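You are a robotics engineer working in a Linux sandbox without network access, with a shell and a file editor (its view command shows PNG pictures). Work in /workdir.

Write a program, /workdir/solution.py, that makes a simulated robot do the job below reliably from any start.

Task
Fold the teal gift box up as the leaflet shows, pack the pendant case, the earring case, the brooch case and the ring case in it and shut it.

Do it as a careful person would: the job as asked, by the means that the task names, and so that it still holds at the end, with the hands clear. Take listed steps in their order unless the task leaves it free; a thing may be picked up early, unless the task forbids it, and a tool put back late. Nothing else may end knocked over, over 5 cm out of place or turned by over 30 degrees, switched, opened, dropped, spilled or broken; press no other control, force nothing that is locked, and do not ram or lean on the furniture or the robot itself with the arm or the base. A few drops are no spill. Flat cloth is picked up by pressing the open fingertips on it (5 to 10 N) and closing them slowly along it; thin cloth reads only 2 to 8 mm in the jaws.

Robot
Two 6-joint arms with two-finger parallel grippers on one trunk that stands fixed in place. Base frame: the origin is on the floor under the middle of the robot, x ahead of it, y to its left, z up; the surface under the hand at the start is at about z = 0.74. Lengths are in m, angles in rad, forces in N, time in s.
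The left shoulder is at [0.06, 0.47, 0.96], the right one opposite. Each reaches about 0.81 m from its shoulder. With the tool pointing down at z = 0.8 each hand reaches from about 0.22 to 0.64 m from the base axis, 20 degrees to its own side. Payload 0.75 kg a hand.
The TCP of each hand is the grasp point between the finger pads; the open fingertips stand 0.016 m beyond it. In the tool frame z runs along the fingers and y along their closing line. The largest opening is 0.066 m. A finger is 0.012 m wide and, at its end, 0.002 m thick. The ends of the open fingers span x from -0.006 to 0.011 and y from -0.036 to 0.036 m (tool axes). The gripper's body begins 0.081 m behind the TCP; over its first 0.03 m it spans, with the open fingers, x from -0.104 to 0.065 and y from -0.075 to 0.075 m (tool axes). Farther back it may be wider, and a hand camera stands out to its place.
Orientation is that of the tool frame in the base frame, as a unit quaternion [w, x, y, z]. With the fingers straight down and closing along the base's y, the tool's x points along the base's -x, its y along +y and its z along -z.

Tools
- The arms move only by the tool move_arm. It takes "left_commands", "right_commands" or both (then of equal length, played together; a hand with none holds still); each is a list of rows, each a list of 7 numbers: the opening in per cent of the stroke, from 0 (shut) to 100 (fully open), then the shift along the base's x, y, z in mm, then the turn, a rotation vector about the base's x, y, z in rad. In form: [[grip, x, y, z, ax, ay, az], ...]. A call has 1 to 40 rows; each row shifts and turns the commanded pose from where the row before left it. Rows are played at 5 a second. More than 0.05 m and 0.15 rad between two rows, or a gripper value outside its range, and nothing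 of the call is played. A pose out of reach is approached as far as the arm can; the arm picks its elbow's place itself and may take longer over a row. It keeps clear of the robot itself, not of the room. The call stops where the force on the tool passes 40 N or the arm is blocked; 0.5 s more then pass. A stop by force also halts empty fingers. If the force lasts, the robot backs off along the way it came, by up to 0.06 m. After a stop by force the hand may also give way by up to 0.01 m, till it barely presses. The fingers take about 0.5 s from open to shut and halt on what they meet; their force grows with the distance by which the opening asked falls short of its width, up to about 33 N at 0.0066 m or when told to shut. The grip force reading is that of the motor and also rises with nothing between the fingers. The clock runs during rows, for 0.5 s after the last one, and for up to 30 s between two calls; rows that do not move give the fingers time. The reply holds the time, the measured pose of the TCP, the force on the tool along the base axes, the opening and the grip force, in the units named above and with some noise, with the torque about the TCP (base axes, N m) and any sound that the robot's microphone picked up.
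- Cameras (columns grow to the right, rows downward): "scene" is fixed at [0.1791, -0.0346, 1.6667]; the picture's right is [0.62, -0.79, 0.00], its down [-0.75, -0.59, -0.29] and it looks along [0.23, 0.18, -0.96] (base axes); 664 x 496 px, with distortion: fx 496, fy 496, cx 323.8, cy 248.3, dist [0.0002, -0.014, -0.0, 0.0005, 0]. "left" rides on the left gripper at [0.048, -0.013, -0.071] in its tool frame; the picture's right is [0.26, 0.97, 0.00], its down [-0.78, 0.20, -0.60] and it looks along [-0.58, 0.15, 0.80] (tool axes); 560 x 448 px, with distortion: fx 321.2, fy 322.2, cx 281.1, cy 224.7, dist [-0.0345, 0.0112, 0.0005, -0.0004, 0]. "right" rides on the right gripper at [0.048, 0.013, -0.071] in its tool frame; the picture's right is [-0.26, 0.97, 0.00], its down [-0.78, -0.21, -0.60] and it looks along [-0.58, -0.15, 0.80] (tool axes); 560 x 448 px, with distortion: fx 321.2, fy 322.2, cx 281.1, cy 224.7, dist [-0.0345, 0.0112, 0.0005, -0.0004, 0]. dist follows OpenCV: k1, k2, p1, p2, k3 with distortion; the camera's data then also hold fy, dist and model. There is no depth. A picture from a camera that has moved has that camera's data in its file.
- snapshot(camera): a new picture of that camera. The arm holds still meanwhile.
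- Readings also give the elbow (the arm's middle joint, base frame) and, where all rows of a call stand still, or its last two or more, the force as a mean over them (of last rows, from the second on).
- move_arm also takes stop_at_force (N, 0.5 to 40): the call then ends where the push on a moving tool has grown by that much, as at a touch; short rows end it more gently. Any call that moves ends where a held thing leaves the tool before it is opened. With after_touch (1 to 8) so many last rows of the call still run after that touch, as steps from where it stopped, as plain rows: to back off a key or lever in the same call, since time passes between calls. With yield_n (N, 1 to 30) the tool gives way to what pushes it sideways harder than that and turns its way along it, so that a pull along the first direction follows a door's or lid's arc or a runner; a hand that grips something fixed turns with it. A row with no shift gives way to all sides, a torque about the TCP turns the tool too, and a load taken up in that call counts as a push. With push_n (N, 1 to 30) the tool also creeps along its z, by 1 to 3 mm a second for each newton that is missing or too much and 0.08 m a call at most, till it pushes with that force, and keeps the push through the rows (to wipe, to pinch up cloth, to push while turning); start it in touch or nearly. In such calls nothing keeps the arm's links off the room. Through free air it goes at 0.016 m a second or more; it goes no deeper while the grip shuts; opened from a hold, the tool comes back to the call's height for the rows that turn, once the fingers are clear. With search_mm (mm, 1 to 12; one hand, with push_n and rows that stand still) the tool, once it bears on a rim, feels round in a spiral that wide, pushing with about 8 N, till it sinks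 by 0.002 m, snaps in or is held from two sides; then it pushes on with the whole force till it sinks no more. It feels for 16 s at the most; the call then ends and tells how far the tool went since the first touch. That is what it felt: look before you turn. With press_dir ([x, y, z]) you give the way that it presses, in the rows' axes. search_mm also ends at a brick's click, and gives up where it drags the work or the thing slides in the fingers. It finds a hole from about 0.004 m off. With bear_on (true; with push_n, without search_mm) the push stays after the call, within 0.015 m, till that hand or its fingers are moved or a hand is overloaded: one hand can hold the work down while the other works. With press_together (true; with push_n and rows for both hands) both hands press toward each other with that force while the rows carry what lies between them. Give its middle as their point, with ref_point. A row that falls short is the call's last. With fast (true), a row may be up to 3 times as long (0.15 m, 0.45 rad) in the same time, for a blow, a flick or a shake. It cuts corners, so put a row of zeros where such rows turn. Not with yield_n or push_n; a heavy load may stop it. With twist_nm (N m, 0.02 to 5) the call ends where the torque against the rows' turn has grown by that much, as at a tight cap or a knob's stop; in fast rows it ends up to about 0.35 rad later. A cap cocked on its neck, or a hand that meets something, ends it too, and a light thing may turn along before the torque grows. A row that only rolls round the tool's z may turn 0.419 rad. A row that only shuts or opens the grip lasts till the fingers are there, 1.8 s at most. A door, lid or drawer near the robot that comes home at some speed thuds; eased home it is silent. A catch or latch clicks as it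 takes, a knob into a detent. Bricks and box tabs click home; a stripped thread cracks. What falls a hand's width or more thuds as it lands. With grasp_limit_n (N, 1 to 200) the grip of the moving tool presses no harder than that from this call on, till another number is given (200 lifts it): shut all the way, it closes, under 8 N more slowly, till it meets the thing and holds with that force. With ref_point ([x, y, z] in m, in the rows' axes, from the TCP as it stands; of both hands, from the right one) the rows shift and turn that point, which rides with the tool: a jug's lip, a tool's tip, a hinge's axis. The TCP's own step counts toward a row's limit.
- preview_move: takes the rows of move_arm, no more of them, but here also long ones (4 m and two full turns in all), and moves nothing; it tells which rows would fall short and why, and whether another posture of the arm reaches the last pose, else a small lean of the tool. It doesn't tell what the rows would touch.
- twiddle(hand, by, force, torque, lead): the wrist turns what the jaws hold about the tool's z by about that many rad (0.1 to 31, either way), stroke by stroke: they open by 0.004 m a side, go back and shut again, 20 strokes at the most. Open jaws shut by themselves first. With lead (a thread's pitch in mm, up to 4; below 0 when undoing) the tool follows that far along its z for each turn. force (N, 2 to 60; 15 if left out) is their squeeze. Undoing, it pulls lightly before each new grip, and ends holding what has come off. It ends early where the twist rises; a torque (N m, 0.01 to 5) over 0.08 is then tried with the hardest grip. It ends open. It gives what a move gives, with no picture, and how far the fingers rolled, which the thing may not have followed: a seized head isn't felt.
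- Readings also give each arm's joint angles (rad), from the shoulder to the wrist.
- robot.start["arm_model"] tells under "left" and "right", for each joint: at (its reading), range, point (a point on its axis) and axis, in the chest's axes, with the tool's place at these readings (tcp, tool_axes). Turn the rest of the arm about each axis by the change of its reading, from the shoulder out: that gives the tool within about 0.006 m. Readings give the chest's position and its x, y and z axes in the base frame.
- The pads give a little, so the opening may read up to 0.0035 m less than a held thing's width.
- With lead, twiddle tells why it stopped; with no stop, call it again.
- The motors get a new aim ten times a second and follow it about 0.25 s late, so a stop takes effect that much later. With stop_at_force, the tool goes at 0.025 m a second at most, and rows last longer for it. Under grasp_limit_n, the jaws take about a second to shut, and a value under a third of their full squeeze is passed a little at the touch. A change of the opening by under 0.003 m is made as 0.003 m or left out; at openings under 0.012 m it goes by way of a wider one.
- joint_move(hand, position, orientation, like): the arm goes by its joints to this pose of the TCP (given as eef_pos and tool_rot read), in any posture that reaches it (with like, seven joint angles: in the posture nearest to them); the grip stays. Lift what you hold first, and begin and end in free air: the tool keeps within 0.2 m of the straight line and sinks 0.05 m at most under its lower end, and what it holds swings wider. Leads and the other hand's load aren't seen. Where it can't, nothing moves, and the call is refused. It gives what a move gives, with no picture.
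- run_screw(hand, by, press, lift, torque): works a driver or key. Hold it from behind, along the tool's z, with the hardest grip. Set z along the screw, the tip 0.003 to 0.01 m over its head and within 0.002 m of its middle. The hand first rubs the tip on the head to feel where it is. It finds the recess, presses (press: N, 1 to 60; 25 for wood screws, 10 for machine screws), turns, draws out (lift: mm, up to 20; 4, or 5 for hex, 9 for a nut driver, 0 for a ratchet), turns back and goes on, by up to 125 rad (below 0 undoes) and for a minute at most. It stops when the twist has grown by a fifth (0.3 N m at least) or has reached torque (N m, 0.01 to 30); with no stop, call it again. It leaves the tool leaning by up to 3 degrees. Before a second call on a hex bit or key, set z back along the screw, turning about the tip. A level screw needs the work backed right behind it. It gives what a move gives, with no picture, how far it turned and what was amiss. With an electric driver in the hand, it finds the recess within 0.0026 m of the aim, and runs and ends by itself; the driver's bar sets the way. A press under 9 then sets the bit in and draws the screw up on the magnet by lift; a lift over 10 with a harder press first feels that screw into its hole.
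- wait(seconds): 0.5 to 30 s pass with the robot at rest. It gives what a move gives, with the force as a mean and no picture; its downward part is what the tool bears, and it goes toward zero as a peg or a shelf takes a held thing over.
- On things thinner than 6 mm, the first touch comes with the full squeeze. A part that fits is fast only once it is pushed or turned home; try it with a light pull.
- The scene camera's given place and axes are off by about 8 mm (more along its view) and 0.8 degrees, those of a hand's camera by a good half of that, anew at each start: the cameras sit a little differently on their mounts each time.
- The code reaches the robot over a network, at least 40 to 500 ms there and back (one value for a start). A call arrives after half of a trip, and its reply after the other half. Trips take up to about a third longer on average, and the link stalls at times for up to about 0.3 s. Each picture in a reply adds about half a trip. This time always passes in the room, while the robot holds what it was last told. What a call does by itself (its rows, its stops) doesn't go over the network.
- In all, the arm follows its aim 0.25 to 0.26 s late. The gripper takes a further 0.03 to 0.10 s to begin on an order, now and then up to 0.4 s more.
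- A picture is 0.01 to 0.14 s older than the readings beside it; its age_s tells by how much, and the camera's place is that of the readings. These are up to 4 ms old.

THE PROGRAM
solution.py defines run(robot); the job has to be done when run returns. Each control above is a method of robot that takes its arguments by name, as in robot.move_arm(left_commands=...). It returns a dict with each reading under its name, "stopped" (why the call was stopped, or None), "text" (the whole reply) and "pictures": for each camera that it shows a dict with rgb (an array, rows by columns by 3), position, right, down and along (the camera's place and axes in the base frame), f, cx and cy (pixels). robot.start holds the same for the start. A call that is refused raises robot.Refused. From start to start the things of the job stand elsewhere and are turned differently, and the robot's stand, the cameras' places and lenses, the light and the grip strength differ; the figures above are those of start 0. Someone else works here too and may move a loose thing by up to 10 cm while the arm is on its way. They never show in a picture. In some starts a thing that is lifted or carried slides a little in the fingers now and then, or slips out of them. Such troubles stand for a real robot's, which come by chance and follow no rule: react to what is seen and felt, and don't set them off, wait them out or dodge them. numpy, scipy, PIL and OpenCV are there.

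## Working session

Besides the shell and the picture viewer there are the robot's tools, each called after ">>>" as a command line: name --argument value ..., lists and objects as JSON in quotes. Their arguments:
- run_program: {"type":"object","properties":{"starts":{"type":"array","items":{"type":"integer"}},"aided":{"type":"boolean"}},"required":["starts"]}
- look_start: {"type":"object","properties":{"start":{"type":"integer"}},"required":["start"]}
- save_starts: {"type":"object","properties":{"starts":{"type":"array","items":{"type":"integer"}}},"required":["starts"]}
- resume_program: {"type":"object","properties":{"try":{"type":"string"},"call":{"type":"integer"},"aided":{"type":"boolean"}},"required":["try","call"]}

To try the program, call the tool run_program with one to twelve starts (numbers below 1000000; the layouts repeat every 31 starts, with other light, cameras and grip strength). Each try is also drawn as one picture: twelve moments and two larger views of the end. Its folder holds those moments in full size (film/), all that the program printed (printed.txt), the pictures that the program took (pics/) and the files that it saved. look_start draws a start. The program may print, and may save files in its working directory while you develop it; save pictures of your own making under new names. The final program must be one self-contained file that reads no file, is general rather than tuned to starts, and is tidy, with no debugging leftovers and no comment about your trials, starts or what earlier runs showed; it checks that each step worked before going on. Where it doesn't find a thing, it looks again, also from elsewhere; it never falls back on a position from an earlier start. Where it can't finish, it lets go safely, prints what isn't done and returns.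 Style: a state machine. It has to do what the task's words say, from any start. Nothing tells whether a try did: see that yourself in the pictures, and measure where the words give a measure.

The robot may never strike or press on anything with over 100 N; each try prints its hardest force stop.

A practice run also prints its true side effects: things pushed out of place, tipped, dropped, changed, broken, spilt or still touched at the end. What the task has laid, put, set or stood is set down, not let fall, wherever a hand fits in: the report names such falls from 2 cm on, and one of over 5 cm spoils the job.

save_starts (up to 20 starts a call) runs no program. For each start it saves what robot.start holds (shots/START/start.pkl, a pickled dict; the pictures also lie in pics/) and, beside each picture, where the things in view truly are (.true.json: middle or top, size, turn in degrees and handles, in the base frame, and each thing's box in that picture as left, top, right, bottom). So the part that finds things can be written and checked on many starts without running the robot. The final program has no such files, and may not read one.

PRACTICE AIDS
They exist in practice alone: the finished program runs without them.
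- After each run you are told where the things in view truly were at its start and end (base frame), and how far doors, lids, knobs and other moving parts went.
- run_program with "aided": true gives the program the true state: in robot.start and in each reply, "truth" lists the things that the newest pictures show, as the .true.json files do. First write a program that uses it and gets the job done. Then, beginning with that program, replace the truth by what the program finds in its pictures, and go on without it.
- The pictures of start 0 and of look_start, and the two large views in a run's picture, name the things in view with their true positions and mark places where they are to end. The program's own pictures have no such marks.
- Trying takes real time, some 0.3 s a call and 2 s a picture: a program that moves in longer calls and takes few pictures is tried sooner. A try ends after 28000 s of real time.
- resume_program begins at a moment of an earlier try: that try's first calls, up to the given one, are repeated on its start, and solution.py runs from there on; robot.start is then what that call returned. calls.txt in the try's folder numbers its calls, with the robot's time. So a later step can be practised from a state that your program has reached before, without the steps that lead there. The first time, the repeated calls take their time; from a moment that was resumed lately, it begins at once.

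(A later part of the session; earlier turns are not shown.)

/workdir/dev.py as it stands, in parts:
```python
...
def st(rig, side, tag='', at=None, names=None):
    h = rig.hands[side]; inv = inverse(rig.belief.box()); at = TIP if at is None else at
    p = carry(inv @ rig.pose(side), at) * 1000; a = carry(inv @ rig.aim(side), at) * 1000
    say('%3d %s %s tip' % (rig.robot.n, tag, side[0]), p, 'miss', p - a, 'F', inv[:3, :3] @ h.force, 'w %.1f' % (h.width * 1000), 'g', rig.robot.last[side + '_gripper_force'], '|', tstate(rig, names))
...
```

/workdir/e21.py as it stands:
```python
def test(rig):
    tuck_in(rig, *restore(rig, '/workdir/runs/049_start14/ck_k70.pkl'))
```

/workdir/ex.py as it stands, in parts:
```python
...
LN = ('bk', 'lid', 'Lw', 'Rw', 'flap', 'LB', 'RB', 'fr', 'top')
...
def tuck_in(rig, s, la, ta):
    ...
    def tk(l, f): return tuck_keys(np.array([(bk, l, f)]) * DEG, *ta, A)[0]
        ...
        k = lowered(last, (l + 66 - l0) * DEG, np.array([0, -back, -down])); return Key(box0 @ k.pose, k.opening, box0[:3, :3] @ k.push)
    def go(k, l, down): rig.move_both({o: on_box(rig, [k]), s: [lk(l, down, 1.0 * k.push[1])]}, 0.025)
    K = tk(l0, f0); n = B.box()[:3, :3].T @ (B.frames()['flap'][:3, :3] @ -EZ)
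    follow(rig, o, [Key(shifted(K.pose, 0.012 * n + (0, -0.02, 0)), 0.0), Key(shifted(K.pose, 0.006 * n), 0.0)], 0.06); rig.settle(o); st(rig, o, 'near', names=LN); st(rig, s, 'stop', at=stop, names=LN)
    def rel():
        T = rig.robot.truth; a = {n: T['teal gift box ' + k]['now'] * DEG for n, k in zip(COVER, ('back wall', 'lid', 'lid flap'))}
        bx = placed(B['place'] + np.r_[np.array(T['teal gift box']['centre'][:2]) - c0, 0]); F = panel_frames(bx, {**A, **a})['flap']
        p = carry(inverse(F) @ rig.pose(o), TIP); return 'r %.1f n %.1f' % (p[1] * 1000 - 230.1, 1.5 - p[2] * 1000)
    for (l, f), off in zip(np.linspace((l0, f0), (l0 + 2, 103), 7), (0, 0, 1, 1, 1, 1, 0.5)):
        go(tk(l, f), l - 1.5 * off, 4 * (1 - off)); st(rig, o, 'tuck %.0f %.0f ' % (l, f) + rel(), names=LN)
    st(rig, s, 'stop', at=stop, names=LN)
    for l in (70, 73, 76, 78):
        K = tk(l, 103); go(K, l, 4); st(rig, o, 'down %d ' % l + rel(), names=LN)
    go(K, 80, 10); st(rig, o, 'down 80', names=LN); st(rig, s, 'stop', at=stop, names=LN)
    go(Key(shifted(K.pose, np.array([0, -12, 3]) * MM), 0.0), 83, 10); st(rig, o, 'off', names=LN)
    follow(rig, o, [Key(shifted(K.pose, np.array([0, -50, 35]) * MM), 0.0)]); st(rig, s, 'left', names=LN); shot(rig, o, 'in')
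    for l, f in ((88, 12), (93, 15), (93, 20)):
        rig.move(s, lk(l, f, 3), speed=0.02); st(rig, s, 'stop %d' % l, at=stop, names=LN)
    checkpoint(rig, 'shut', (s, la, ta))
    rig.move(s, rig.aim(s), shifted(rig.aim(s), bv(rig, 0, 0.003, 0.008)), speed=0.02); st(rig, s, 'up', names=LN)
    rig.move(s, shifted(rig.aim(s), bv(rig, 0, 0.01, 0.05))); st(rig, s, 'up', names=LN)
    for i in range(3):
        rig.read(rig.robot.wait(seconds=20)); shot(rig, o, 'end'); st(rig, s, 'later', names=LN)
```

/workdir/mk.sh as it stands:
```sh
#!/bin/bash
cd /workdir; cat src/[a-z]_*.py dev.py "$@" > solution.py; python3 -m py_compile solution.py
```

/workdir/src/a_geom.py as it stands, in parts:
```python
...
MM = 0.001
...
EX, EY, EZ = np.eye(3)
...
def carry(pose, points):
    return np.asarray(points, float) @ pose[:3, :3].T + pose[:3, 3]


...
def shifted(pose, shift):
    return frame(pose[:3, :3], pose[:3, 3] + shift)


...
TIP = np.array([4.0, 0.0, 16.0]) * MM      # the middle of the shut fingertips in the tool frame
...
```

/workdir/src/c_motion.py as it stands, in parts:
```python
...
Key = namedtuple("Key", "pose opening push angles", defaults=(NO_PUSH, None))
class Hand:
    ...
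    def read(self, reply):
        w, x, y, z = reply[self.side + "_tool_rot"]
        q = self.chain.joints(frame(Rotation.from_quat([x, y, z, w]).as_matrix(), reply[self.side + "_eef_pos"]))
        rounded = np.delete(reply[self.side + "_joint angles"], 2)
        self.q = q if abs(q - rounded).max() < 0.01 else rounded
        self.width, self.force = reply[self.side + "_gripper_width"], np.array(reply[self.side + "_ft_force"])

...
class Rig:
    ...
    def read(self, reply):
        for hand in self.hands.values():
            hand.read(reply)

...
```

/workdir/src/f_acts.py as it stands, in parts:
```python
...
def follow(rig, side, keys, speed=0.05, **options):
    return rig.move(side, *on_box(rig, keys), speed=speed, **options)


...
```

```bash
cd /workdir && ./LL
```

```text
409  look r 46/46 box 395 -34 y-5.7 bk 90~1 lid 65~1 flap 44~2 | box 398 -31 741 y-5 t0 in 98 bk 91 lid 64 flap 46
413 near r tip [ -1.9 -69.4  91. ] miss [-1.9 -1.7 -2.3] F [ 2.9  1.6 -2.8] | box 398 -32 741 y-6 t0 bk 91 lid 65 flap 46
413 stop l tip [-0.9 67.3 34.3] miss [-1.1 -0.8  0.5] F [-3.9  3.1  4.1] w 59.4 g 1.2 | box 398 -32 741 y-6 t0 bk 91 lid 65 flap 46
414 tuck 65 44 r 20.4 n 1.3 r tip [ -1.3 -66.2  87.2] miss [-1.3 -0.5 -0.5] F [-3.6 -5.   1.7] | box 398 -32 741 y-6 t0 bk 91 lid 65 flap 46
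415 tuck 65 54 r 19.2 n 1.0 r tip [ -0.8 -64.3  84.9] miss [-0.8  0.4  1.4] F [-2.5 -3.5  3.3] | box 399 -32 741 y-6 t0 bk 91 lid 65 flap 52
416 tuck 66 64 r 19.9 n 1.6 r tip [ -1.  -63.5  80. ] miss [-1.  -0.3  0.3] F [-2.6 -5.1  3.6] | box 400 -30 742 y-7 t0 bk 90 lid 67 flap 56
417 tuck 66 73 r 19.4 n 1.1 r tip [ -1.3 -61.9  77. ] miss [-1.3 -0.7  0.6] F [-2.8 -4.9  3.9] | box 400 -30 741 y-7 t0 bk 90 lid 68 flap 61
418 tuck 66 83 r 19.2 n 1.1 r tip [ -1.  -60.2  73.5] miss [-1.1 -1.2 -0.2] F [-3.  -7.3  3.6] | box 399 -30 741 y-7 t0 bk 89 lid 69 flap 69
419 tuck 67 93 r 19.5 n 1.1 r tip [ -1.1 -57.3  71.6] miss [-1.1 -0.9  0.4] F [-3.7 -7.5  3.2] | box 399 -30 741 y-7 t0 bk 89 lid 69 flap 80
420 tuck 67 103 r 17.6 n 1.2 r tip [ -0.6 -53.   71.6] miss [-0.6  0.6  2.3] F [-2.5 -8.2  3.5] | box 400 -30 741 y-6 t0 bk 88 lid 71 flap 89
420 stop l tip [ 1.2 70.3 32.4] miss [ 1.   2.2 -1.5] F [-5.9  9.5  1.4] w 59.6 g 2.0 | box 400 -30 741 y-6 t0 bk 88 lid 71 flap 89
421 down 70 r 8.8 n 1.3 r tip [ -0.5 -54.3  66.3] miss [-0.5  0.7  3.4] F [ 2.1 -4.6  3.6] | box 400 -30 741 y-6 t0 bk 86 lid 80 flap 71
422 down 73 r 8.6 n 1.2 r tip [ -0.8 -55.5  62. ] miss [-0.8  0.5  5.5] F [-0.6 -4.8  6.2] | box 399 -30 741 y-6 t0 bk 85 lid 82 flap 66
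423 down 76 r 8.4 n 0.5 r tip [  0.2 -54.7  61.6] miss [ 0.2  2.  11.6] F [ -4.2 -10.8  14.7] | box 400 -30 741 y-6 t0 bk 85 lid 82 flap 66
424 down 78 r 8.4 n 0.3 r tip [  0.9 -54.4  61.5] miss [ 0.9  2.5 15.8] F [ -5.9 -13.3  17.6] | box 401 -30 741 y-6 t0 bk 85 lid 82 flap 66
425 down 80 r tip [  1.1 -54.7  61.4] miss [ 1.1  2.2 15.6] F [ -3.7 -12.1  17. ] | box 401 -30 741 y-6 t0 bk 85 lid 82 flap 65
425 stop l tip [ 2.7 73.1 36.6] miss [2.5 5.  2.8] F [-11.7  21.7  15.5] w 58.8 g 0.1 | box 401 -30 741 y-6 t0 bk 85 lid 82 flap 65
426 off r tip [ -1.2 -69.   53. ] miss [-1.2 -0.1  4.3] F [ 2.7  2.4 -2.3] | box 397 -31 741 y-6 t0 bk 91 lid 85 flap 35
427 left l tip [-1.9 39.9 39. ] miss [-2.   0.3 -1.9] F [-5.1  3.9  7.2] w 59.4 g 1.0 | box 397 -31 741 y-6 t0 bk 91 lid 85 flap 34
429 stop 88 l tip [-0.6 67.7 35.4] miss [-0.8 -0.4  1.6] F [-6.4 10.3 13.1] w 58.8 g 0.1 | box 398 -32 741 y-6 t0 bk 91 lid 86 flap 23
430 stop 93 l tip [ 0.2 66.9 39.5] miss [ 0.  -1.1  5.7] F [-9.  12.7 18.6] w 58.5 g 0.1 | box 399 -34 741 y-6 t0 bk 91 lid 87 flap 13
431 stop 93 l tip [ 0.4 66.7 39.8] miss [ 0.2 -1.3  5.9] F [-7.3 12.  18.6] w 58.5 g 0.1 | box 399 -34 741 y-6 t0 bk 91 lid 87 flap 12
== checkpoint shut call 431
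432 up l tip [ 0.  39.9 45.1] miss [-0.1 -1.9  1.2] F [ 6.1 -8.  -1.1] w 59.1 g 0.2 | box 399 -35 741 y-7 t0 bk 87 lid 88 flap 29
433 up l tip [ 0.2 51.7 94.3] miss [ 0.1 -0.   0.5] F [ 5.  -6.8 -0.4] w 59.1 g 0.1 | box 396 -54 741 y-2 t0 bk 66 lid 60 flap 29
435 later l tip [ 0.4 52.6 99.7] miss [0.3 0.8 5.9] F [ 2.1 -2.2 -1.6] w 59.1 g 0.1 | box 396 -54 741 y-2 t0 bk 64 lid 60 flap 29
437 later l tip [  1.2  52.4 103.1] miss [1.1 0.7 9.3] F [ 1.9 -0.4 -0.9] w 59.1 g 0.1 | box 396 -54 741 y-2 t0 bk 63 lid 59 flap 29
439 later l tip [  1.3  52.  105. ] miss [ 1.2  0.2 11.2] F [ 0.3 -1.2 -0.7] w 59.1 g 0.0 | box 396 -54 741 y-2 t0 bk 63 lid 59 flap 29
```

```bash
cd /workdir && python3 - <<'E'
s=open('ex.py').read()
i=s.index("    for (l, f), off in zip("); j=s.index("    follow(rig, o, [Key(shifted(K.pose, np.array([0, -50, 35])")
s=s[:i]+'''    for (l, f), off in zip(np.linspace((l0, f0), (l0 + 3, 118), 8), (0, 0, 1, 1, 1, 1, 1, 1)):
        K = tk(l, f); go(K, l0 - 1.5 * off, 4 * (1 - off)); st(rig, o, 'tuck %.0f %.0f ' % (l, f) + rel(), names=LN)
    st(rig, s, 'stop', at=stop, names=LN)
    z0 = carry(K.pose, TIP)[2]
    for z in (64, 60, 56, 52, 48):
        K2 = K._replace(pose=shifted(K.pose, (0, (z * MM - z0) * 0.15, z * MM - z0)), push=K.push - 1.5 * EZ); go(K2, l0 + (z0 / MM - z) * 0.4 - 2, 0); st(rig, o, 'down %d ' % z + rel(), names=LN)
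    K = K2
    go(K, 80, 6); st(rig, o, 'down 80 ' + rel(), names=LN); st(rig, s, 'stop', at=stop, names=LN)
    go(Key(shifted(K.pose, np.array([0, -14, 3]) * MM), 0.0), 81, 8); st(rig, o, 'off', names=LN)
'''+s[j:]
open('ex.py','w').write(s)
E
./mk.sh ex.py e21.py && python3 dry.py 14 100000 | grep -E "plan|Error|Trouble|rows|\(" | head -20
```

```text
rows 54
```

>>> resume_program --try "049_start14" --call 408 --aided true

```text
start 14: the program ran to its end; ended at 1035 s after 33 calls; force stops 0; side effects: none; picture: runs/053_start14/film.png
truly, at the start (base frame, m): teal gift box middle [0.374, 0.113, 0.741], turned -55.0 degrees; pendant case middle [0.412, -0.235, 0.752], turned 6.0 degrees; teal gift box inside top [0.376, 0.114, 0.743], turned -55.0 degrees; earring case middle [0.494, -0.232, 0.752], turned -4.0 degrees; brooch case middle [0.409, -0.155, 0.752], turned -1.0 degrees; ring case middle [0.491, -0.152, 0.752], turned 10.0 degrees; order tray middle [0.451, -0.193, 0.744], turned 2.0 degrees; polishing cloth middle [0.458, -0.447, 0.756], its own corners [[0.374, -0.413, 0.741], [0.354, -0.495, 0.742], [0.524, -0.445, 0.741], [0.495, -0.322, 0.741]], 32% lying open; teal gift box front wall middle [0.303, 0.063, 0.741], turned to -0.0 degrees (shut 90.0, open 0.0); teal gift box wall top middle [0.284, 0.05, 0.741], turned to -0.0 degrees (shut 90.0, open 0.0); teal gift box inner wall middle [0.265, 0.037, 0.741], turned to 0.0 degrees (shut 90.0, open 0.0); teal gift box left front ear middle [0.241, 0.15, 0.741], turned to -0.0 degrees (shut 90.0, open 0.0); teal gift box left side middle [0.313, 0.2, 0.741], turned to 0.0 degrees (shut 90.0, open 0.0); teal gift box right front ear middle [0.363, -0.025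, 0.741], turned to -0.0 degrees (shut 90.0, open 0.0); teal gift box right side middle [0.435, 0.026, 0.741], turned to 0.0 degrees (shut 90.0, open 0.0); teal gift box back wall middle [0.445, 0.163, 0.741], turned to -0.0 degrees (shut 90.0, open 0.0)
truly, at the end (base frame, m): pendant case middle [0.421, -0.262, 0.752], turned 10.0 degrees; teal gift box inside top [0.398, -0.031, 0.743], turned -6.0 degrees; earring case middle [0.502, -0.253, 0.752], turned 1.0 degrees; brooch case middle [0.412, -0.183, 0.752], turned 3.0 degrees; ring case middle [0.493, -0.174, 0.752], turned 15.0 degrees; teal gift box wall top middle [0.392, -0.096, 0.782], turned to 80.5 degrees (shut 90.0, open 0.0); teal gift box front wall middle [0.392, -0.1, 0.762], turned to 89.3 degrees (shut 90.0, open 0.0); teal gift box inner wall middle [0.392, -0.093, 0.763], turned to 98.3 degrees (shut 90.0, open 0.0); teal gift box lid middle [0.399, -0.026, 0.78], turned to 94.7 degrees (shut 90.0, open 0.0); teal gift box lid flap middle [0.393, -0.088, 0.762], turned to 84.8 degrees (shut 90.0, open 0.0); teal gift box back wall middle [0.404, 0.034, 0.762], turned to 86.9 degrees (shut 90.0, open 0.0); teal gift box right lid wing middle [0.48, -0.036, 0.765], turned to 89.5 degrees (shut 90.0, open 0.0); teal gift box left lid wing middle [0.317, -0.02, 0.765], turned to 89.8 degrees (shut 90.0, open 0.0); order tray middle [0.456, -0.219, 0.744], turned 7.0 degrees; teal gift box right side middle [0.484, -0.041, 0.762], turned to 89.6 degrees (shut 90.0, open 0.0); teal gift box left side middle [0.312, -0.025, 0.762], turned to 89.6 degrees (shut 90.0, open 0.0)
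truly, parts that move: teal gift box front wall turns from 90 (shut) to 0 (open) degrees: -0 at the start, -0 to 89.3 on the way, 89.3 at the end; teal gift box wall top turns from 90 (shut) to 0 (open) degrees: -0 at the start, -0 to 80.6 on the way, 80.5 at the end; teal gift box inner wall turns from 90 (shut) to 0 (open) degrees: 0 at the start, 0 to 98.3 on the way, 98.3 at the end; teal gift box left front ear turns from 90 (shut) to 0 (open) degrees: -0 at the start, -0 to -0 on the way, -0 at the end; teal gift box left side turns from 90 (shut) to 0 (open) degrees: 0 at the start, 0 to 89.6 on the way, 89.6 at the end; teal gift box right front ear turns from 90 (shut) to 0 (open) degrees: -0 at the start, -0 to -0 on the way, -0 at the end; teal gift box right side turns from 90 (shut) to 0 (open) degrees: 0 at the start, 0 to 89.6 on the way, 89.6 at the end; teal gift box back wall turns from 90 (shut) to 0 (open) degrees: -0 at the start, -0 to 90.9 on the way, 86.9 at the end
```

```bash
cd /workdir && ./LL
```

```text
409  look r 46/46 box 395 -34 y-5.7 bk 90~1 lid 65~1 flap 44~2 | box 398 -31 741 y-5 t0 in 98 bk 91 lid 64 flap 46
413 near r tip [ -1.1 -68.1  92. ] miss [-1.1 -0.5 -1.3] F [-0.9  0.1 -2.3] | box 398 -32 741 y-6 t0 bk 91 lid 65 flap 46
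413 stop l tip [-0.9 67.3 34.3] miss [-1.1 -0.8  0.5] F [-4.4  3.9  4.6] w 59.4 g 1.0 | box 398 -32 741 y-6 t0 bk 91 lid 65 flap 46
414 tuck 65 44 r 20.2 n 1.3 r tip [ -1.1 -66.1  87.1] miss [-1.1 -0.4 -0.5] F [-2.7 -3.4  0.7] | box 398 -32 741 y-6 t0 bk 91 lid 65 flap 46
415 tuck 65 55 r 19.5 n 1.1 r tip [ -0.9 -64.7  84.3] miss [-0.9  0.   1.2] F [-1.3 -3.7  1.6] | box 398 -32 741 y-6 t0 bk 91 lid 65 flap 53
416 tuck 66 65 r 20.1 n 1.2 r tip [ -1.3 -63.1  79.7] miss [-1.3 -0.2  0.8] F [-1.9 -4.4  3.5] | box 399 -30 741 y-6 t0 bk 90 lid 67 flap 57
417 tuck 66 76 r 19.8 n 0.9 r tip [ -1.3 -61.9  74.2] miss [-1.3 -1.1 -1. ] F [-2.9 -5.9  3.4] | box 399 -30 742 y-6 t0 bk 90 lid 68 flap 65
418 tuck 67 86 r 19.9 n 1.1 r tip [ -1.7 -59.9  71.7] miss [-1.7 -1.5 -0.5] F [-1.8 -7.2  3.8] | box 399 -30 741 y-6 t0 bk 90 lid 69 flap 74
419 tuck 67 97 r 19.9 n 1.1 r tip [ -1.6 -56.5  70.3] miss [-1.6 -1.   0.6] F [-3.3 -8.   4.6] | box 399 -30 741 y-6 t0 bk 89 lid 69 flap 84
420 tuck 68 107 r 22.6 n 1.7 r tip [ -0.7 -52.1  69.6] miss [-0.7  0.4  1.9] F [-2.5 -7.8  3.3] | box 398 -31 741 y-6 t0 bk 85 lid 72 flap 94
421 tuck 68 118 r 23.2 n 1.7 r tip [ -2.  -49.2  68.2] miss [-2.  -0.1  1.8] F [-3.6 -9.9  2.5] | box 398 -32 742 y-6 t0 bk 85 lid 72 flap 104
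421 stop l tip [-1.  69.5 31.5] miss [-1.2  1.4 -2.4] F [ 5.   0.8 -3.7] w 59.9 g 2.7 | box 398 -32 742 y-6 t0 bk 85 lid 72 flap 104
422 down 64 r 27.2 n 1.9 r tip [ -2.6 -49.4  63.9] miss [-2.6  0.1 -0.1] F [-4.  -7.6  2.6] | box 398 -33 742 y-6 t0 bk 84 lid 72 flap 107
423 down 60 r 30.0 n 3.5 r tip [ -2.7 -49.1  61.5] miss [-2.7  1.   1.5] F [-0.4 -4.9  1.8] | box 399 -36 744 y-6 t2 bk 84 lid 72 flap 116
424 down 56 r 29.9 n 4.1 r tip [ -2.5 -48.1  58.7] miss [-2.5  2.5  2.7] F [ 1.6 -1.5  2. ] | box 399 -35 744 y-6 t2 bk 84 lid 74 flap 118
425 down 52 r 30.9 n 4.2 r tip [ -2.7 -48.7  53.8] miss [-2.7  2.5  1.8] F [ 0.8 -1.8  2.5] | box 399 -35 743 y-6 t1 bk 84 lid 75 flap 118
426 down 48 r 31.2 n 3.1 r tip [ -2.7 -49.3  50.2] miss [-2.7  2.5  2.2] F [ 0.4 -2.5  2.6] | box 398 -36 743 y-5 t2 bk 85 lid 76 flap 118
427 down 80 r 28.0 n 2.6 r tip [ -2.9 -50.8  47.1] miss [-2.9  1.1 -0.9] F [ 0.9 -1.9 -0.3] | box 398 -37 741 y-5 t0 bk 90 lid 74 flap 127
427 stop l tip [-1.  62.9 38.8] miss [-1.2 -5.2  5. ] F [-4.4  7.2  6.9] w 59.1 g 0.0 | box 398 -37 741 y-5 t0 bk 90 lid 74 flap 127
428 off r tip [ -1.  -65.6  52.2] miss [-1.   0.2  1.1] F [ 4.2  3.5 -3.6] | box 398 -33 741 y-5 t0 bk 86 lid 90 flap 88
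429 left l tip [-2.  40.5 38. ] miss [-2.1  0.7 -3.9] F [-4.4  3.4  4.2] w 59.4 g 1.3 | box 398 -33 741 y-5 t0 bk 86 lid 90 flap 88
431 stop 88 l tip [-2.2 68.2 30.6] miss [-2.5  0.1 -3.2] F [-4.2  5.9  6.5] w 59.1 g 0.1 | box 398 -33 741 y-5 t0 bk 89 lid 93 flap 87
432 stop 93 l tip [-2.  67.3 34.3] miss [-2.2 -0.7  0.5] F [-7.8 10.2 13.1] w 58.8 g 0.1 | box 398 -33 741 y-5 t0 bk 91 lid 92 flap 88
433 stop 93 l tip [-1.4 67.1 34.4] miss [-1.6 -1.   0.6] F [-5.7  8.4 17.7] w 58.5 g 0.1 | box 398 -33 741 y-6 t0 bk 91 lid 92 flap 88
== checkpoint shut call 433
434 up l tip [-0.9 44.  43.6] miss [-1.   2.3 -0.2] F [ 6.1 -8.2 -1.6] w 59.1 g 0.1 | box 398 -33 741 y-6 t0 bk 87 lid 95 flap 85
435 up l tip [-0.4 52.2 94.8] miss [-0.5  0.5  1. ] F [ 5.3 -5.1 -2.3] w 59.1 g 0.1 | box 398 -33 741 y-6 t0 bk 87 lid 95 flap 85
437 later l tip [-0.6 53.5 99.8] miss [-0.7  1.8  6. ] F [ 2.3 -2.7 -1.9] w 59.1 g 0.0 | box 398 -33 741 y-6 t0 bk 87 lid 95 flap 85
439 later l tip [  0.   53.1 103.1] miss [-0.1  1.4  9.3] F [ 2.1 -1.7 -0.4] w 59.1 g 0.0 | box 398 -33 741 y-6 t0 bk 87 lid 95 flap 85
441 later l tip [  0.4  52.9 105.4] miss [ 0.3  1.1 11.6] F [ 0.9 -0.9 -0.9] w 59.1 g 0.1 | box 398 -33 741 y-6 t0 bk 87 lid 95 flap 85
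```

```bash
cd /workdir && for f in e8.py e9.py e10.py e11.py e12.py; do echo "## $f"; cat $f | cut -c1-260; done; cut -c1-200 runs/038_start14/log.txt | head -32; cat tv.py lib.py
```

```text
## e8.py
def test(rig):
    restore(rig, '/workdir/runs/025_start14/ck_r.pkl'); sync(rig); seeroom(rig)
    for c in ('left front ear', 'right front ear', 'left back ear', 'right back ear'):
        y = 1 if 'front' in c else -1
        fold_ear(rig, c, spots_at((0, -40, 40), (0, 40 * y, 85 * y)))
        checkpoint(rig, c.replace(' ', '_'))
    park(rig, 'left', 'right'); look(rig, 'scene')
## e9.py
def probe(rig):
    import re
    h = rig.hands['left']
    for name, rot in (('up0', DOWN), ('up90', turn(1.57 * EZ) @ DOWN), ('in25', turn(-0.44 * EY) @ turn(1.57 * EZ) @ DOWN), ('out25', turn(0.44 * EY) @ turn(1.57 * EZ) @ DOWN)):
      o = []
      for z in (0.755, 0.775, 0.795, 0.82, 0.85, 0.88):
        ps = [frame(rot, (x, 0.15, z)) for x in np.arange(0.37, 0.0, -0.01)]; prev = h.command; rows = []
        for p in ps: rows.append([100, *((p - prev)[:3, 3] * 1000), *rotvec_of(p[:3, :3] @ prev[:3, :3].T)]); prev = p
        t = rig.robot.r.preview_move(left_commands=[[float(x) for x in r] for r in rows])['text']
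        m = re.search(r'rows? (\d+)', t); o.append((z, m and round(0.38 - 0.01 * int(m.group(1)), 2)))
      say(name, o, t[:120])
def test(rig):
    restore(rig, '/workdir/runs/025_start14/ck_r.pkl'); sync(rig); seeroom(rig)
    for c in ('left front ear', 'right front ear', 'left back ear', 'right back ear'):
        y = 1 if 'front' in c else -1
        fold_ear(rig, c, spots_at((0, -40, 40), (0, 40 * y, 85 * y)))
        checkpoint(rig, c.replace(' ', '_'))
    park(rig, 'left', 'right'); look(rig, 'scene'); probe(rig)
## e10.py
def test(rig):
    restore(rig, '/workdir/runs/033_start14/ck_rolled.pkl'); sync(rig)
    rig.move('right', shifted(rig.aim('right'), 0.05 * EZ)); sync(rig)
    roll(rig); checkpoint(rig, 'rolled')
## e11.py
def test(rig):
    restore(rig, '/workdir/runs/031_start14/ck_rolled.pkl'); rig.robot.n = 235; s = 'right'; B = rig.belief
    rig.read(rig.robot.start)
    for h in SIDES: rig.hands[h].opening = 0.0
    rig.anchor(s); S = lambda t: st(rig, s, t, names=RN)
    for f in (9, 7, 5, 3, 1):
        rig.grip(s, 0.0, grasp_limit_n=f); rig.robot.wait(seconds=1); S('limit %d' % f); say([rig.robot.truth['teal gift box ' + k]['now'] for k in ('front wall', 'wall top', 'inner wall')], rig.robot.last['left_ft_force'])
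    shot(rig, s, 'a')
    rig.grip(s, 0.0115); S('11.5'); shot(rig, s, 'b')
    for f in (7, 12, 20, 200):
        rig.grip(s, 0.0, grasp_limit_n=f); S('limit %d' % f)
    shot(rig, s, 'c')
## e12.py
def test(rig):
    restore(rig, '/workdir/runs/031_start14/ck_rolled.pkl'); rig.robot.n = 253; s = 'right'; B = rig.belief
    if os.getcwd() == '/tmp/dry':
        c = [c for c in pickle.load(open('/workdir/runs/037_start14/calls.pkl', 'rb')) if c[0] == 253][0][3]; rig.read(c); rig.robot.note(c)
        for h in SIDES: rig.hands[h].goal = rig.hands[h].q
    else: rig.read(rig.robot.start)
    for h in SIDES: rig.hands[h].opening = 0.0; rig.anchor(h)
    rig.grip(s, 0.03); rig.move(s, shifted(rig.aim(s), 0.07 * EZ)); st(rig, s, 'up'); unpress(rig, 'left'); st(rig, s, 'off')
    for k, v in {'front': 89, 'top': 80, 'inner': 99, 'left side': 88, 'right side': 88, 'left front ear': 89, 'right front ear': 89}.items(): B.guess(k, v * DEG, 0.02)
    B.loosen('place', [4 * MM, 4 * MM, 0.02]); look(rig, s); look(rig, 'left'); checkpoint(rig, 'latched')
    for c, spots in (('left wing', spots_at((10, 50), (150, 180, 210))), ('right wing', spots_at((-10, -50), (150, 180, 210))), ('flap', spots_at((0, -30, 30), (120, 140)))):
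        lift1(rig, c, us=(0, -15, 15)); sync(rig)
        sweep(rig, (c,), spots, end=170 * DEG, us=(0, -15, 15), N=12); checkpoint(rig, c.replace(' ', '_'))
    park(rig, 'left', 'right'); look(rig, 'scene')
257 up r tip [ -0.2 -68.   77.8] miss [ 0.2 -1.  -3.4] F [-1.7 -1.9 -2.9] w 29.7 g 0.0 | box 401 63 741 y-26 t0 Ls 88 Rs 88 LF 90 RF 80? LB 81 RB 81 fr 89 top 81 in 98
258 off r tip [ -0.  -67.6  78.8] miss [ 0.3 -0.7 -2.4] F [ 0.5  1.3 -2.3] w 29.7 g 0.1 | box 401 63 741 y-27 t0 Ls 88 Rs 88 LF 90 RF 80? LB 81 RB 81 fr 89 top 81 in 98
259  look r 36/51 box 398 60 y-27.0 Ls 88~1 Rs 88~1 LF 89~1 RF 89~1 LB 81~3 RB 81~3 fr 90~1 top 81~1 in 100~1 | box 401 63 741 y-27 t0 Ls 88 Rs 88 LF 90 RF 80? LB 81 RB 81 fr 89 top 81 in 98
260  look l 85/86 box 399 60 y-27.0 Ls 89~1 Rs 88~1 LF 89~1 RF 89~1 LB 81~2 RB 82~1 fr 89~1 top 81~1 in 100~1 | box 401 63 741 y-27 t0 Ls 88 Rs 88 LF 90? RF 80? LB 81 RB 81 fr 89 top 81 in 98
== checkpoint latched call 260
plan 0.1s ('left', [0.0, 0.0, 1.0], None, 0, [])
263  look l 36/40 box 400 60 y-27.1 Ls 89~1 Rs 89~1 LF 89~1 RF 89~1 LB 82~2 RB 82~1 fr 88~1 top 81~1 in 100~1 | box 401 63 741 y-27 t0 Ls 88 Rs 88 LF 90? RF 80? LB 81 RB 81 fr 89? top 81? in 98
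265 shut l tip [-87.5 179.8   2.5] miss [0.4 0.8 0.4] F [-6.7 -0.1 19.3] w 48.2 g 9.7 | box 401 62 742 y-27 t0 Ls 88 Rs 88 LF 90? RF 80? LB 81 RB 81 fr 89? top 81? in 98
266 up l tip [-84.  179.7  14.5] miss [-1.4  0.8 -0.1] F [-9.6  0.5 17.7] w 41.7 g 7.6 | box 401 62 742 y-27 t0 Ls 88 Rs 88 LF 90? RF 80? LB 81 RB 81 fr 89? top 81? in 98 Lw 47
268  look l 31/34 box 405 57 y-27.4 Ls 89~1 Rs 89~1 LF 89~1 RF 89~1 LB 83~2 RB 82~1 fr 88~1 top 81~1 in 100~1 Lw 20~2 | box 407 59 742 y-27 t0 Ls 88 Rs 88 LF 90? RF 80? LB 81 RB 81 fr 89? top 81? in 9
plan 2.6s ('left', [-0.015, 0.559, 0.0, 1.0], array([ 52.6, 147.3,  18.7]), 9, array([300.4,  71.7, -97.4]))
270  look l 67/72 box 406 56 y-27.2 Ls 88~0 Rs 88~3 LF 90~3 RF 80~3 LB 84~2 RB 81~3 fr 89~3 top 81~3 in 98~3 lid -2~1 Lw 19~1 | box 407 59 742 y-27 t0 Ls 88 Rs 88 LF 90? RF 80? LB 81 RB 81 fr 89 top 8
276  look l 66/70 box 300 74 y-97.5 Ls 88~0 Rs 88~3 LF 90~3 RF 80~3 LB 84~2 RB 81~3 fr 89~3 top 81~3 in 98~3 bk 2~1 lid -3~1 Lw 19~1 | box 300 77 742 y-97 t0 Ls 88 Rs 88 LF 90? RF 80? LB 81 RB 81 fr 8
279 hold r tip [ 49.7 146.1   3.4] miss [ 3.8 -0.5 -0.3] F [ 7.  -2.9 15.5] w 0.0 g 25.8 | box 300 77 742 y-97 t0 Ls 88 Rs 88 LF 90? RF 80? LB 81 RB 81 fr 89? top 81? in 98? Lw 20 flap 1
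281  look l 52/53 box 301 74 y-97.5 Ls 88~0 Rs 88~3 LF 90~3 RF 80~3 LB 85~2 RB 81~3 fr 89~3 top 81~3 in 98~3 bk 2~1 lid -3~1 Lw 19~1 | box 300 78 742 y-97 t0 Ls 88 Rs 88 LF 90? RF 80? LB 81 RB 81 fr 8
282 down l tip [-101.   164.6   10. ] miss [-0.   0.6 -0.1] F [-3.3 -7.2  4.1] w 30.2 g 0.0 | box 300 78 742 y-97 t0 Ls 88 Rs 88 LF 90? RF 80? LB 81 RB 81 fr 89? top 81? in 98? Lw 20 Rw 0 flap 1
283 to 52 l tip [-85.9 165.4  21.9] miss [-2.2  1.4 -3.2] F [-4.7 -0.2 -5.6] w 30.8 g 2.2 | box 300 78 742 y-97 t0 Ls 88 Rs 88 LF 90? RF 80? LB 81 RB 81 fr 89? top 81? in 98? Lw 45 Rw 0 flap 1
284 to 138 l tip [-57.6 164.7  25.5] miss [-4.9  0.7 -0.8] F [-6.7 -4.3  6. ] w 30.5 g 1.0 | box 300 77 742 y-97 t0 Ls 88 Rs 88 LF 90? RF 80? LB 81 RB 81 fr 89? top 81? in 98? Lw 132 Rw 1 flap 1
285 to 170 l tip [-51.1 165.   14.7] miss [-4.8  1.  -1. ] F [-7.8 -8.1  8.7] w 30.2 g 0.2 | box 300 77 742 y-97 t0 Ls 88 Rs 88 LF 90? RF 80? LB 81 RB 81 fr 89? top 81? in 98? Lw 172 Rw 1 flap 1
286 back l tip [-73.7 164.8  32. ] miss [-0.7  0.8 -0.5] F [ 2.8  5.8 -3.4] w 30.2 g 0.1 | box 300 78 742 y-97 t0 Ls 88 Rs 88 LF 90? RF 80? LB 81 RB 81 fr 89? top 81? in 98? Lw 91 Rw 1 flap 1
288  look l 79/81 box 302 75 y-97.6 Ls 88~3 Rs 88~3 LF 90~3 RF 80~3 LB 81~3 RB 81~3 fr 89~3 top 81~3 in 98~3 Lw 90~0 | box 300 78 742 y-97 t0 Ls 88 Rs 88 LF 90? RF 80? LB 81 RB 81 fr 89? top 81? in 98
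== checkpoint left_wing call 289
plan 0.7s ('left', [0.0, 0.0, 1.0], None, 11, array([451.7,  30.4,  12.4]))
292  look r 61/62 box 297 77 y-97.6 Ls 88~3 Rs 87~1 LF 90~3 RF 80~3 LB 81~3 RB 83~1 fr 89~3 top 81~3 in 98~3 Lw 90~3 | box 300 79 742 y-97 t0 Ls 88 Rs 88 LF 90? RF 80? LB 81 RB 81 fr 89 top 81 in 98? 
298  look r 58/58 box 390 30 y-28.0 Ls 88~3 Rs 87~1 LF 90~3 RF 80~3 LB 81~3 RB 82~1 fr 89~3 top 81~3 in 98~3 Lw 90~3 | box 393 35 742 y-27 t0 Ls 88 Rs 88 LF 90? RF 80? LB 81 RB 81 fr 89 top 81 in 98? 
301  look l 113/152 box 391 29 y-27.7 Ls 88~0 Rs 89~0 LF 90~3 RF 80~3 LB 81~0 RB 81~1 fr 92~1 top 81~3 in 98~3 Lw 90~3 | box 393 35 742 y-27 t0 Ls 88 Rs 88? LF 90 RF 80? LB 81 RB 81 fr 89 top 81 in 98
307  look l 101/142 box 449 31 y12.3 Ls 88~0 Rs 89~0 LF 90~3 RF 80~3 LB 81~0 RB 81~1 fr 92~0 top 82~3 in 99~3 Lw 90~3 | box 450 36 742 y13 t0 Ls 88 Rs 88? LF 90 RF 80? LB 81 RB 81 fr 89 top 81 in 98 L
309  look l FAIL box 449 31 y12.3 Ls 88~0 Rs 89~0 LF 90~3 RF 80~3 LB 81~0 RB 81~1 fr 92~0 top 82~3 in 99~3 Lw 90~3 | box 450 36 742 y13 t0 Ls 88? Rs 88 LF 90? RF 90 LB 81 RB 81 fr 89? top 81? in 98? L
311 shut l tip [ 90.6 180.6   3. ] miss [2.7 1.6 0.8] F [ 4.9 -0.6  5.8] w 45.1 g 8.0 | box 448 35 742 y13 t0 Ls 88? Rs 88 LF 90? RF 90 LB 81 RB 81 fr 89? top 81? in 98? Lw 90 Rw 1 flap 1
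312 up l tip [ 78.3 182.6   8. ] miss [-4.2  3.5 -6.6] F [ 1.3 -2.   0. ] w 0.0 g 12.1 | box 446 36 742 y13 t0 Ls 88 Rs 88 LF 90? RF 90? LB 81 RB 81 fr 89? top 81? in 98? Lw 90 Rw 10 flap 1
314  look l 82/111 box 439 27 y13.5 Ls 88~0 Rs 88~0 LF 90~3 RF 80~3 LB 81~0 RB 83~1 fr 92~0 top 82~3 in 99~3 Lw 90~3 Rw 9~2 | box 439 31 742 y14 t0 Ls 88? Rs 88 LF 90? RF 90 LB 81 RB 81 fr 89? top 81?
plan 14.7s ('left', [0.0, 0.559, 0.0, 1.0], array([-48.5, 152.6,  21.1]), 3, array([423.8, -17.7,  43.5]))
import pickle, time, json, glob
for f in sorted(glob.glob('/workdir/src/[a-z]_*.py')): exec(compile(open(f).read(),f,'exec'))
np.set_printoptions(precision=2,suppress=True,linewidth=200)
def readq(B,r):
    J={}
    for h in ('left','right'):
        w,x,y,z=r[h+'_tool_rot']; J[h]=B.chains[h].joints(frame(Rotation.from_quat([x,y,z,w]).as_matrix(),r[h+'_eef_pos']))
    return J,{h:r[h+'_gripper_width'] for h in J}
class Fake:
    def __init__(s,i=0):
        import lib; s.start=lib.start(i)
def fakerig(x,y,yaw):
    rig=Rig(Fake()); rig.belief.guess('place',(x,y,yaw*DEG),0.001); return rig

def roomrig(i, **ang):
    import lib
    rig=Rig(Fake(i)); T=lib.truth(i); B=rig.belief
    P={c:rig.picture(c,rig.robot.start) for c in ('scene','left','right')}
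    pl,sc=find_blank(B,P.values()); B.guess('place',pl,[0.02,0.02,0.06]); B.try_fit(P['scene'])
    rig.room.tray=np.mean([v['centre'][:2] for k,v in T.items() if k.endswith('case')] or [(0.42,-0.2)],axis=0)
    for c in ('left','right','scene'): rig.room.see(B,P[c])
    B.mean[:B.part['left camera'][0]]=0
    for k,v in ang.items(): B.guess(k.replace('_',' '),v*DEG,0.01)
    return rig
def spots_at(xs, ys): return [(0.0, np.array([x, y, 3]) * MM) for x in xs for y in ys]
def show(P): return P and (P.side, [float(np.round(a, 3)) for a in P.stroke.make.args[-4:] if not isinstance(a, str)], P.hold and P.hold.poses[0][:3, 3] * 1000, len(P.way), P.way and P.way[-1] * (1000, 1000, 1 / DEG))
import numpy as np, cv2, json, pickle
from scipy.spatial.transform import Rotation as Rot
def K(p): return np.array([[p['f'],0,p['cx']],[0,p.get('fy',p['f']),p['cy']],[0,0,1.]])
def camR(p): return np.array([p['right'],p['down'],p['along']],float).T
def rays(p,uv):
    n=cv2.undistortPoints(np.asarray(uv,float).reshape(-1,1,2),K(p),np.array(p['dist'],float)).reshape(-1,2)
    return np.c_[n,np.ones(len(n))]@camR(p).T
def onplane(p,uv,z):
    d=rays(p,uv); o=np.array(p['position']); return o+d*((z-o[2])/d[:,2:3])
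def project(p,P):
    Q=(np.asarray(P,float).reshape(-1,3)-np.array(p['position']))@camR(p)
    return cv2.projectPoints(Q,np.zeros(3),np.zeros(3),K(p),np.array(p['dist'],float))[0].reshape(-1,2)
def start(i): return pickle.load(open(f'/workdir/shots/{i}/start.pkl','rb'))
def truth(i):
    T={}
    for c in ('scene','left','right'):
        for t in json.load(open(f'/workdir/shots/{i}/pics/000_{c}.true.json'))['things']: T[t['name']]=t
    return T
```

```bash
cd /workdir && sed -n '/^def test/,$p' runs/031_start14/solution.py | cut -c1-220; sed -n '/^def test/,$p' runs/030_start14/solution.py | cut -c1-220; sed -n '/^def test/,$p' runs/025_start14/solution.py | cut -c1-220; for r in 031 036 037; do echo "## $r"; sed 's/ look \(.\) \([0-9/FAIL]*\) box \([^ ]* [^ ]* [^ ]*\).*|/ look \1 \2 \3 |/; s/Ls [0-9?]* Rs [0-9?]* //; s/LF [0-9?]* RF [0-9?]* //;s/LB [0-9?]* RB [0-9?]* //' runs/${r}_start14/log.txt | cut -c1-170 | head -30; done
```

```text
def test(rig):
    restore(rig, '/workdir/runs/030_start14/ck_lifted.pkl'); sync(rig)
    sweep(rig, ROLL, spots_at((0, -25, 25), (10, 40)), end=95 * DEG, us=(0,)); checkpoint(rig, 'raised')
    if os.getcwd() == '/tmp/dry': rig.belief.guess('front', 0.85, 0.01)
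    roll(rig); checkpoint(rig, 'rolled')
    park(rig, 'left', 'right'); look(rig, 'scene')
def test(rig):
    restore(rig, '/workdir/runs/029_start14/ck_right_back_ear.pkl'); sync(rig)
    lift1(rig, 'inner', us=(0,)); sync(rig); checkpoint(rig, 'lifted')
    roll(rig); checkpoint(rig, 'rolled')
    park(rig, 'left', 'right'); look(rig, 'scene')
def test(rig):
    restore(rig, '/workdir/runs/016_start14/ck_cal.pkl')
    lift1(rig, 'left side'); lift1(rig, 'right side'); checkpoint(rig, 'lifted')
    for c, s in (('left side', 1), ('right side', -1)):
        sweep(rig, c, [np.array([s * x, y, 3]) * MM for x in (50, 30, 10) for y in (0, -40, 40)])
        checkpoint(rig, c[0])
## 031
plan 0.7s ('right', [0.0, 0.559, 0.0, 1.0], array([-3.9, 42.3, 18.4]), 3, array([445.3, 108.3, -57.2]))
177  look l 76/78 400 93 y-77.3 | box 400 95 742 y-77 t0 top 10 in -1
183  look l 77/80 444 108 y-57.3 | box 444 110 742 y-57 t0 top 10 in -1
185 hold l tip [ 3.2 38.7  5.5] miss [-0.9  1.   0.8] F [-5.2 -2.  16.7] w 0.0 g 24.9 | box 445 108 741 y-57 t0 top 10 in -1?
187  look r 48/56 445 104 y-57.2 | box 445 108 741 y-57 t0 top 10 in -1
191 down r tip [   0.6 -142.6    9.6] miss [0.6 0.6 0.1] F [-0.4  2.5  2.8] w 29.7 g 0.1 | box 445 108 741 y-57 t0 top 10 in -1
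192 to 32 r tip [  -1.3 -110.4   55.1] miss [-1.3 -1.5 -1.2] F [-2.5 -2.6 -5.4] w 30.8 g 0.9 | box 446 108 741 y-57 t0 fr 25 top 25 in 8
193 to 63 r tip [  0.5 -79.4  80.8] miss [ 0.5 -3.1  0.2] F [ 4.  -8.4  1.2] w 30.5 g 0.6 | box 446 108 741 y-57 t0 fr 58 top 23 in 7
194 to 95 r tip [  0.8 -37.8  82. ] miss [ 0.8 -2.2  0.2] F [  5.4 -10.7   2.4] w 30.5 g 0.4 | box 446 108 741 y-57 t0 fr 91 top 23 in 7
195 back r tip [   2.1 -109.3   53.9] miss [ 2.1 -0.4 -2.4] F [-4.8  7.  -3. ] w 30.2 g 0.1 | box 446 108 741 y-57 t0 fr 45 top 12 in 2
197  look r 109/112 446 104 y-56.9 | box 446 108 741 y-57 t0 fr 45 top 12 in 2
== checkpoint raised call 198
plan 0.6s ('right', [0.0, 0.436, 0.0, -1.0], array([ 3.4, 60.1, 16.5]), 3, array([401.3,  59. , -26.9]))
201  look l 76/79 446 105 y-57.1 | box 446 108 741 y-57 t0 fr 45 top 12 in 1
207  look l 77/80 399 61 y-27.2 | box 401 64 742 y-27 t0 fr 44 top 12 in 1
211  look r FAIL 399 61 y-27.2 | box 401 64 741 y-27 t0 fr 44 top 12 in 1
212 to [90, 16, 5] r tip [  0.7 -79.6  65.2] miss [ 0.7 -1.6  0.3] F [-0.8 -8.9  1.4] w 46.2 g 0.0 | box 401 64 741 y-27 t0 fr 89 top 17 in 4
213 to [90, 58, 11] r tip [  0.6 -55.8  49. ] miss [0.6 0.7 2.6] F [-1.1 -6.2  6.9] w 46.8 g 2.3 | box 401 64 741 y-27 t0 fr 94 top 48 in 13
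214 to [90, 90, 15] r tip [  0.7 -51.5  36.5] miss [ 0.7  2.3 10.4] F [ -1.4 -10.9  18.8] w 45.6 g 0.0 | box 402 64 741 y-27 t0 fr 94 top 42 in 45
217 to [90, 90, 37] r tip [  0.7 -48.6  37.8] miss [ 0.7  4.2 16.5] F [ -1.6 -19.1  22.9] w 35.3 g 6.6 | box 402 64 741 y-27 t0 fr 93 top 39 in 56
218 to [90, 90, 58] r tip [  0.9 -50.4  37.1] miss [ 0.9  5.8 20.3] F [ -0.7 -16.3  22.1] w 31.4 g 20.6 | box 402 64 741 y-27 t0 fr 92 top 22 in 83
219 to [90, 90, 79] r tip [  0.7 -62.4  11.5] miss [ 0.7 -1.7 -3. ] F [ 0.4 -0.8  5.4] w 15.7 g 1.9 | box 402 65 741 y-27 t0 fr 90 top 52 in 121
220 to [90, 90, 90] r tip [  0.7 -63.   10.8] miss [ 0.7  0.2 -3.4] F [-0.1 -2.4  3.6] w 10.4 g 3.7 | box 402 64 741 y-27 t0 fr 91 top 55 in 122
221 pinch r tip [  0.7 -63.4  10.6] miss [ 0.7 -0.2 -3.6] F [ 0.1 -3.4  4.3] w 8.1 g 33.1 | box 402 64 741 y-27 t0 fr 91 top 58 in 122
224 open r tip [  0.6 -63.5  10.6] miss [ 0.6 -0.3 -3.6] F [-1.2  0.1  1.1] w 30.2 g 1.0 | box 402 64 741 y-27 t0 fr 89 top 49 in 112
226  look r 103/103 402 61 y-27.3 | box 402 64 741 y-27 t0 fr 53 top 30 in 68
== checkpoint rolled call 227
229  look s 318/372 402 61 y-27.3 | box 401 64 742 y-27 t0 fr 53? top 30? in 68?
## 036
plan (-0.225, 35, 85, 0.19)
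227 a r tip [ -1.3 -65.8  12.7] miss [-0.2 -0.   2.2] F [-0.1 -1.3  0.4] w 8.1 g 32.6 | box 402 64 743 y-27 t0 fr 91 top 59 in 120
230 b r tip [ -1.  -65.3   9.8] miss [0.1 0.4 2.3] F [-1.  -4.8 23.6] w 8.4 g 14.9 | box 402 64 742 y-27 t0 fr 91 top 60 in 119
234 c r tip [ -0.5 -67.3  10. ] miss [ 0.5 -2.   0.2] F [-0.3 -4.2 -2.7] w 12.3 g 3.7 | box 401 61 742 y-27 t0 fr 90 top 53 in 120
237 d r tip [ -0.4 -66.4  11.5] miss [ 0.6 -1.1  1.7] F [1.2 1.4 0.6] w 18.5 g 2.5 | box 400 59 742 y-27 t0 fr 89 top 50 in 114
240 e r tip [ -0.7 -66.3  12.3] miss [ 0.3 -1.1  2.5] F [-0.4 -3.9 -0.5] w 27.2 g 5.2 | box 399 56 745 y-27 t3 fr 88 top 42 in 106
243 f r tip [  0.1 -65.9  12.9] miss [ 1.  -0.6  3.2] F [ 0.8  3.5 -1.4] w 8.1 g 32.8 | box 403 63 748 y-27 t2 fr 91 top 57 in 122
## 037
238 limit 9 r tip [ -0.8 -66.8  10.4] miss [-0.1 -0.1 -0.5] F [ 1.3 10.5 -0. ] w 8.7 g 10.9 | box 402 62 742 y-27 t0 fr 90 top 63 in 117
[90.4, 63.0, 116.6] [1.1, 2.2, 23.6]
240 limit 7 r tip [ -0.7 -67.1  10.1] miss [-0.  -0.4 -0.9] F [ 1.4  6.8 -0.5] w 8.7 g 7.3 | box 402 62 742 y-27 t0 fr 90 top 66 in 114
[90.2, 66.3, 113.6] [1.7, 3.0, 21.6]
242 limit 5 r tip [ -0.8 -67.1   9.9] miss [-0.1 -0.5 -1.1] F [ 0.2  6.8 -1.1] w 8.7 g 7.3 | box 402 62 742 y-27 t0 fr 90 top 68 in 112
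[90.1, 68.2, 111.8] [1.1, 2.9, 23.1]
   ! 244 wait  ['heard: click, click']
244 limit 3 r tip [ -1.1 -68.3  11.2] miss [-0.4 -1.6  0.3] F [ -1.6 -10.5  -2.7] w 9.2 g 5.0 | box 402 61 744 y-27 t1 fr 90 top 80 in 100
[89.6, 80.2, 100.3] [1.0, 3.7, 24.3]
246 limit 1 r tip [ -1.2 -68.1  11.5] miss [-0.5 -1.4  0.6] F [-0.2 -0.7 -2.3] w 9.2 g 2.9 | box 402 62 743 y-27 t1 fr 90 top 80 in 100
[89.6, 80.3, 100.3] [0.8, 3.3, 24.6]
248 11.5 r tip [ -0.9 -67.2  11.6] miss [-0.2 -0.5  0.7] F [0.9 6.  0.2] w 12.3 g 0.1 | box 401 62 742 y-27 t0 fr 90 top 80 in 98
250 limit 7 r tip [ -0.9 -66.8  11.3] miss [-0.2 -0.2  0.4] F [0.7 1.1 0.4] w 8.7 g 19.4 | box 401 63 742 y-27 t0 fr 90 top 82 in 99
251 limit 12 r tip [ -0.9 -66.8  11.3] miss [-0.2 -0.2  0.4] F [-0.4  0.5 -0.8] w 8.7 g 18.7 | box 401 63 742 y-27 t0 fr 90 top 82 in 99
252 limit 20 r tip [ -0.9 -66.8  11.2] miss [-0.2 -0.2  0.3] F [ 0.2  0.8 -0. ] w 8.7 g 19.3 | box 401 63 742 y-27 t0 fr 90 top 82 in 99
253 limit 200 r tip [ -0.9 -66.8  11.2] miss [-0.2 -0.2  0.3] F [0.  0.4 0.8] w 8.7 g 19.0 | box 401 63 742 y-27 t0 fr 90 top 82 in 99
```

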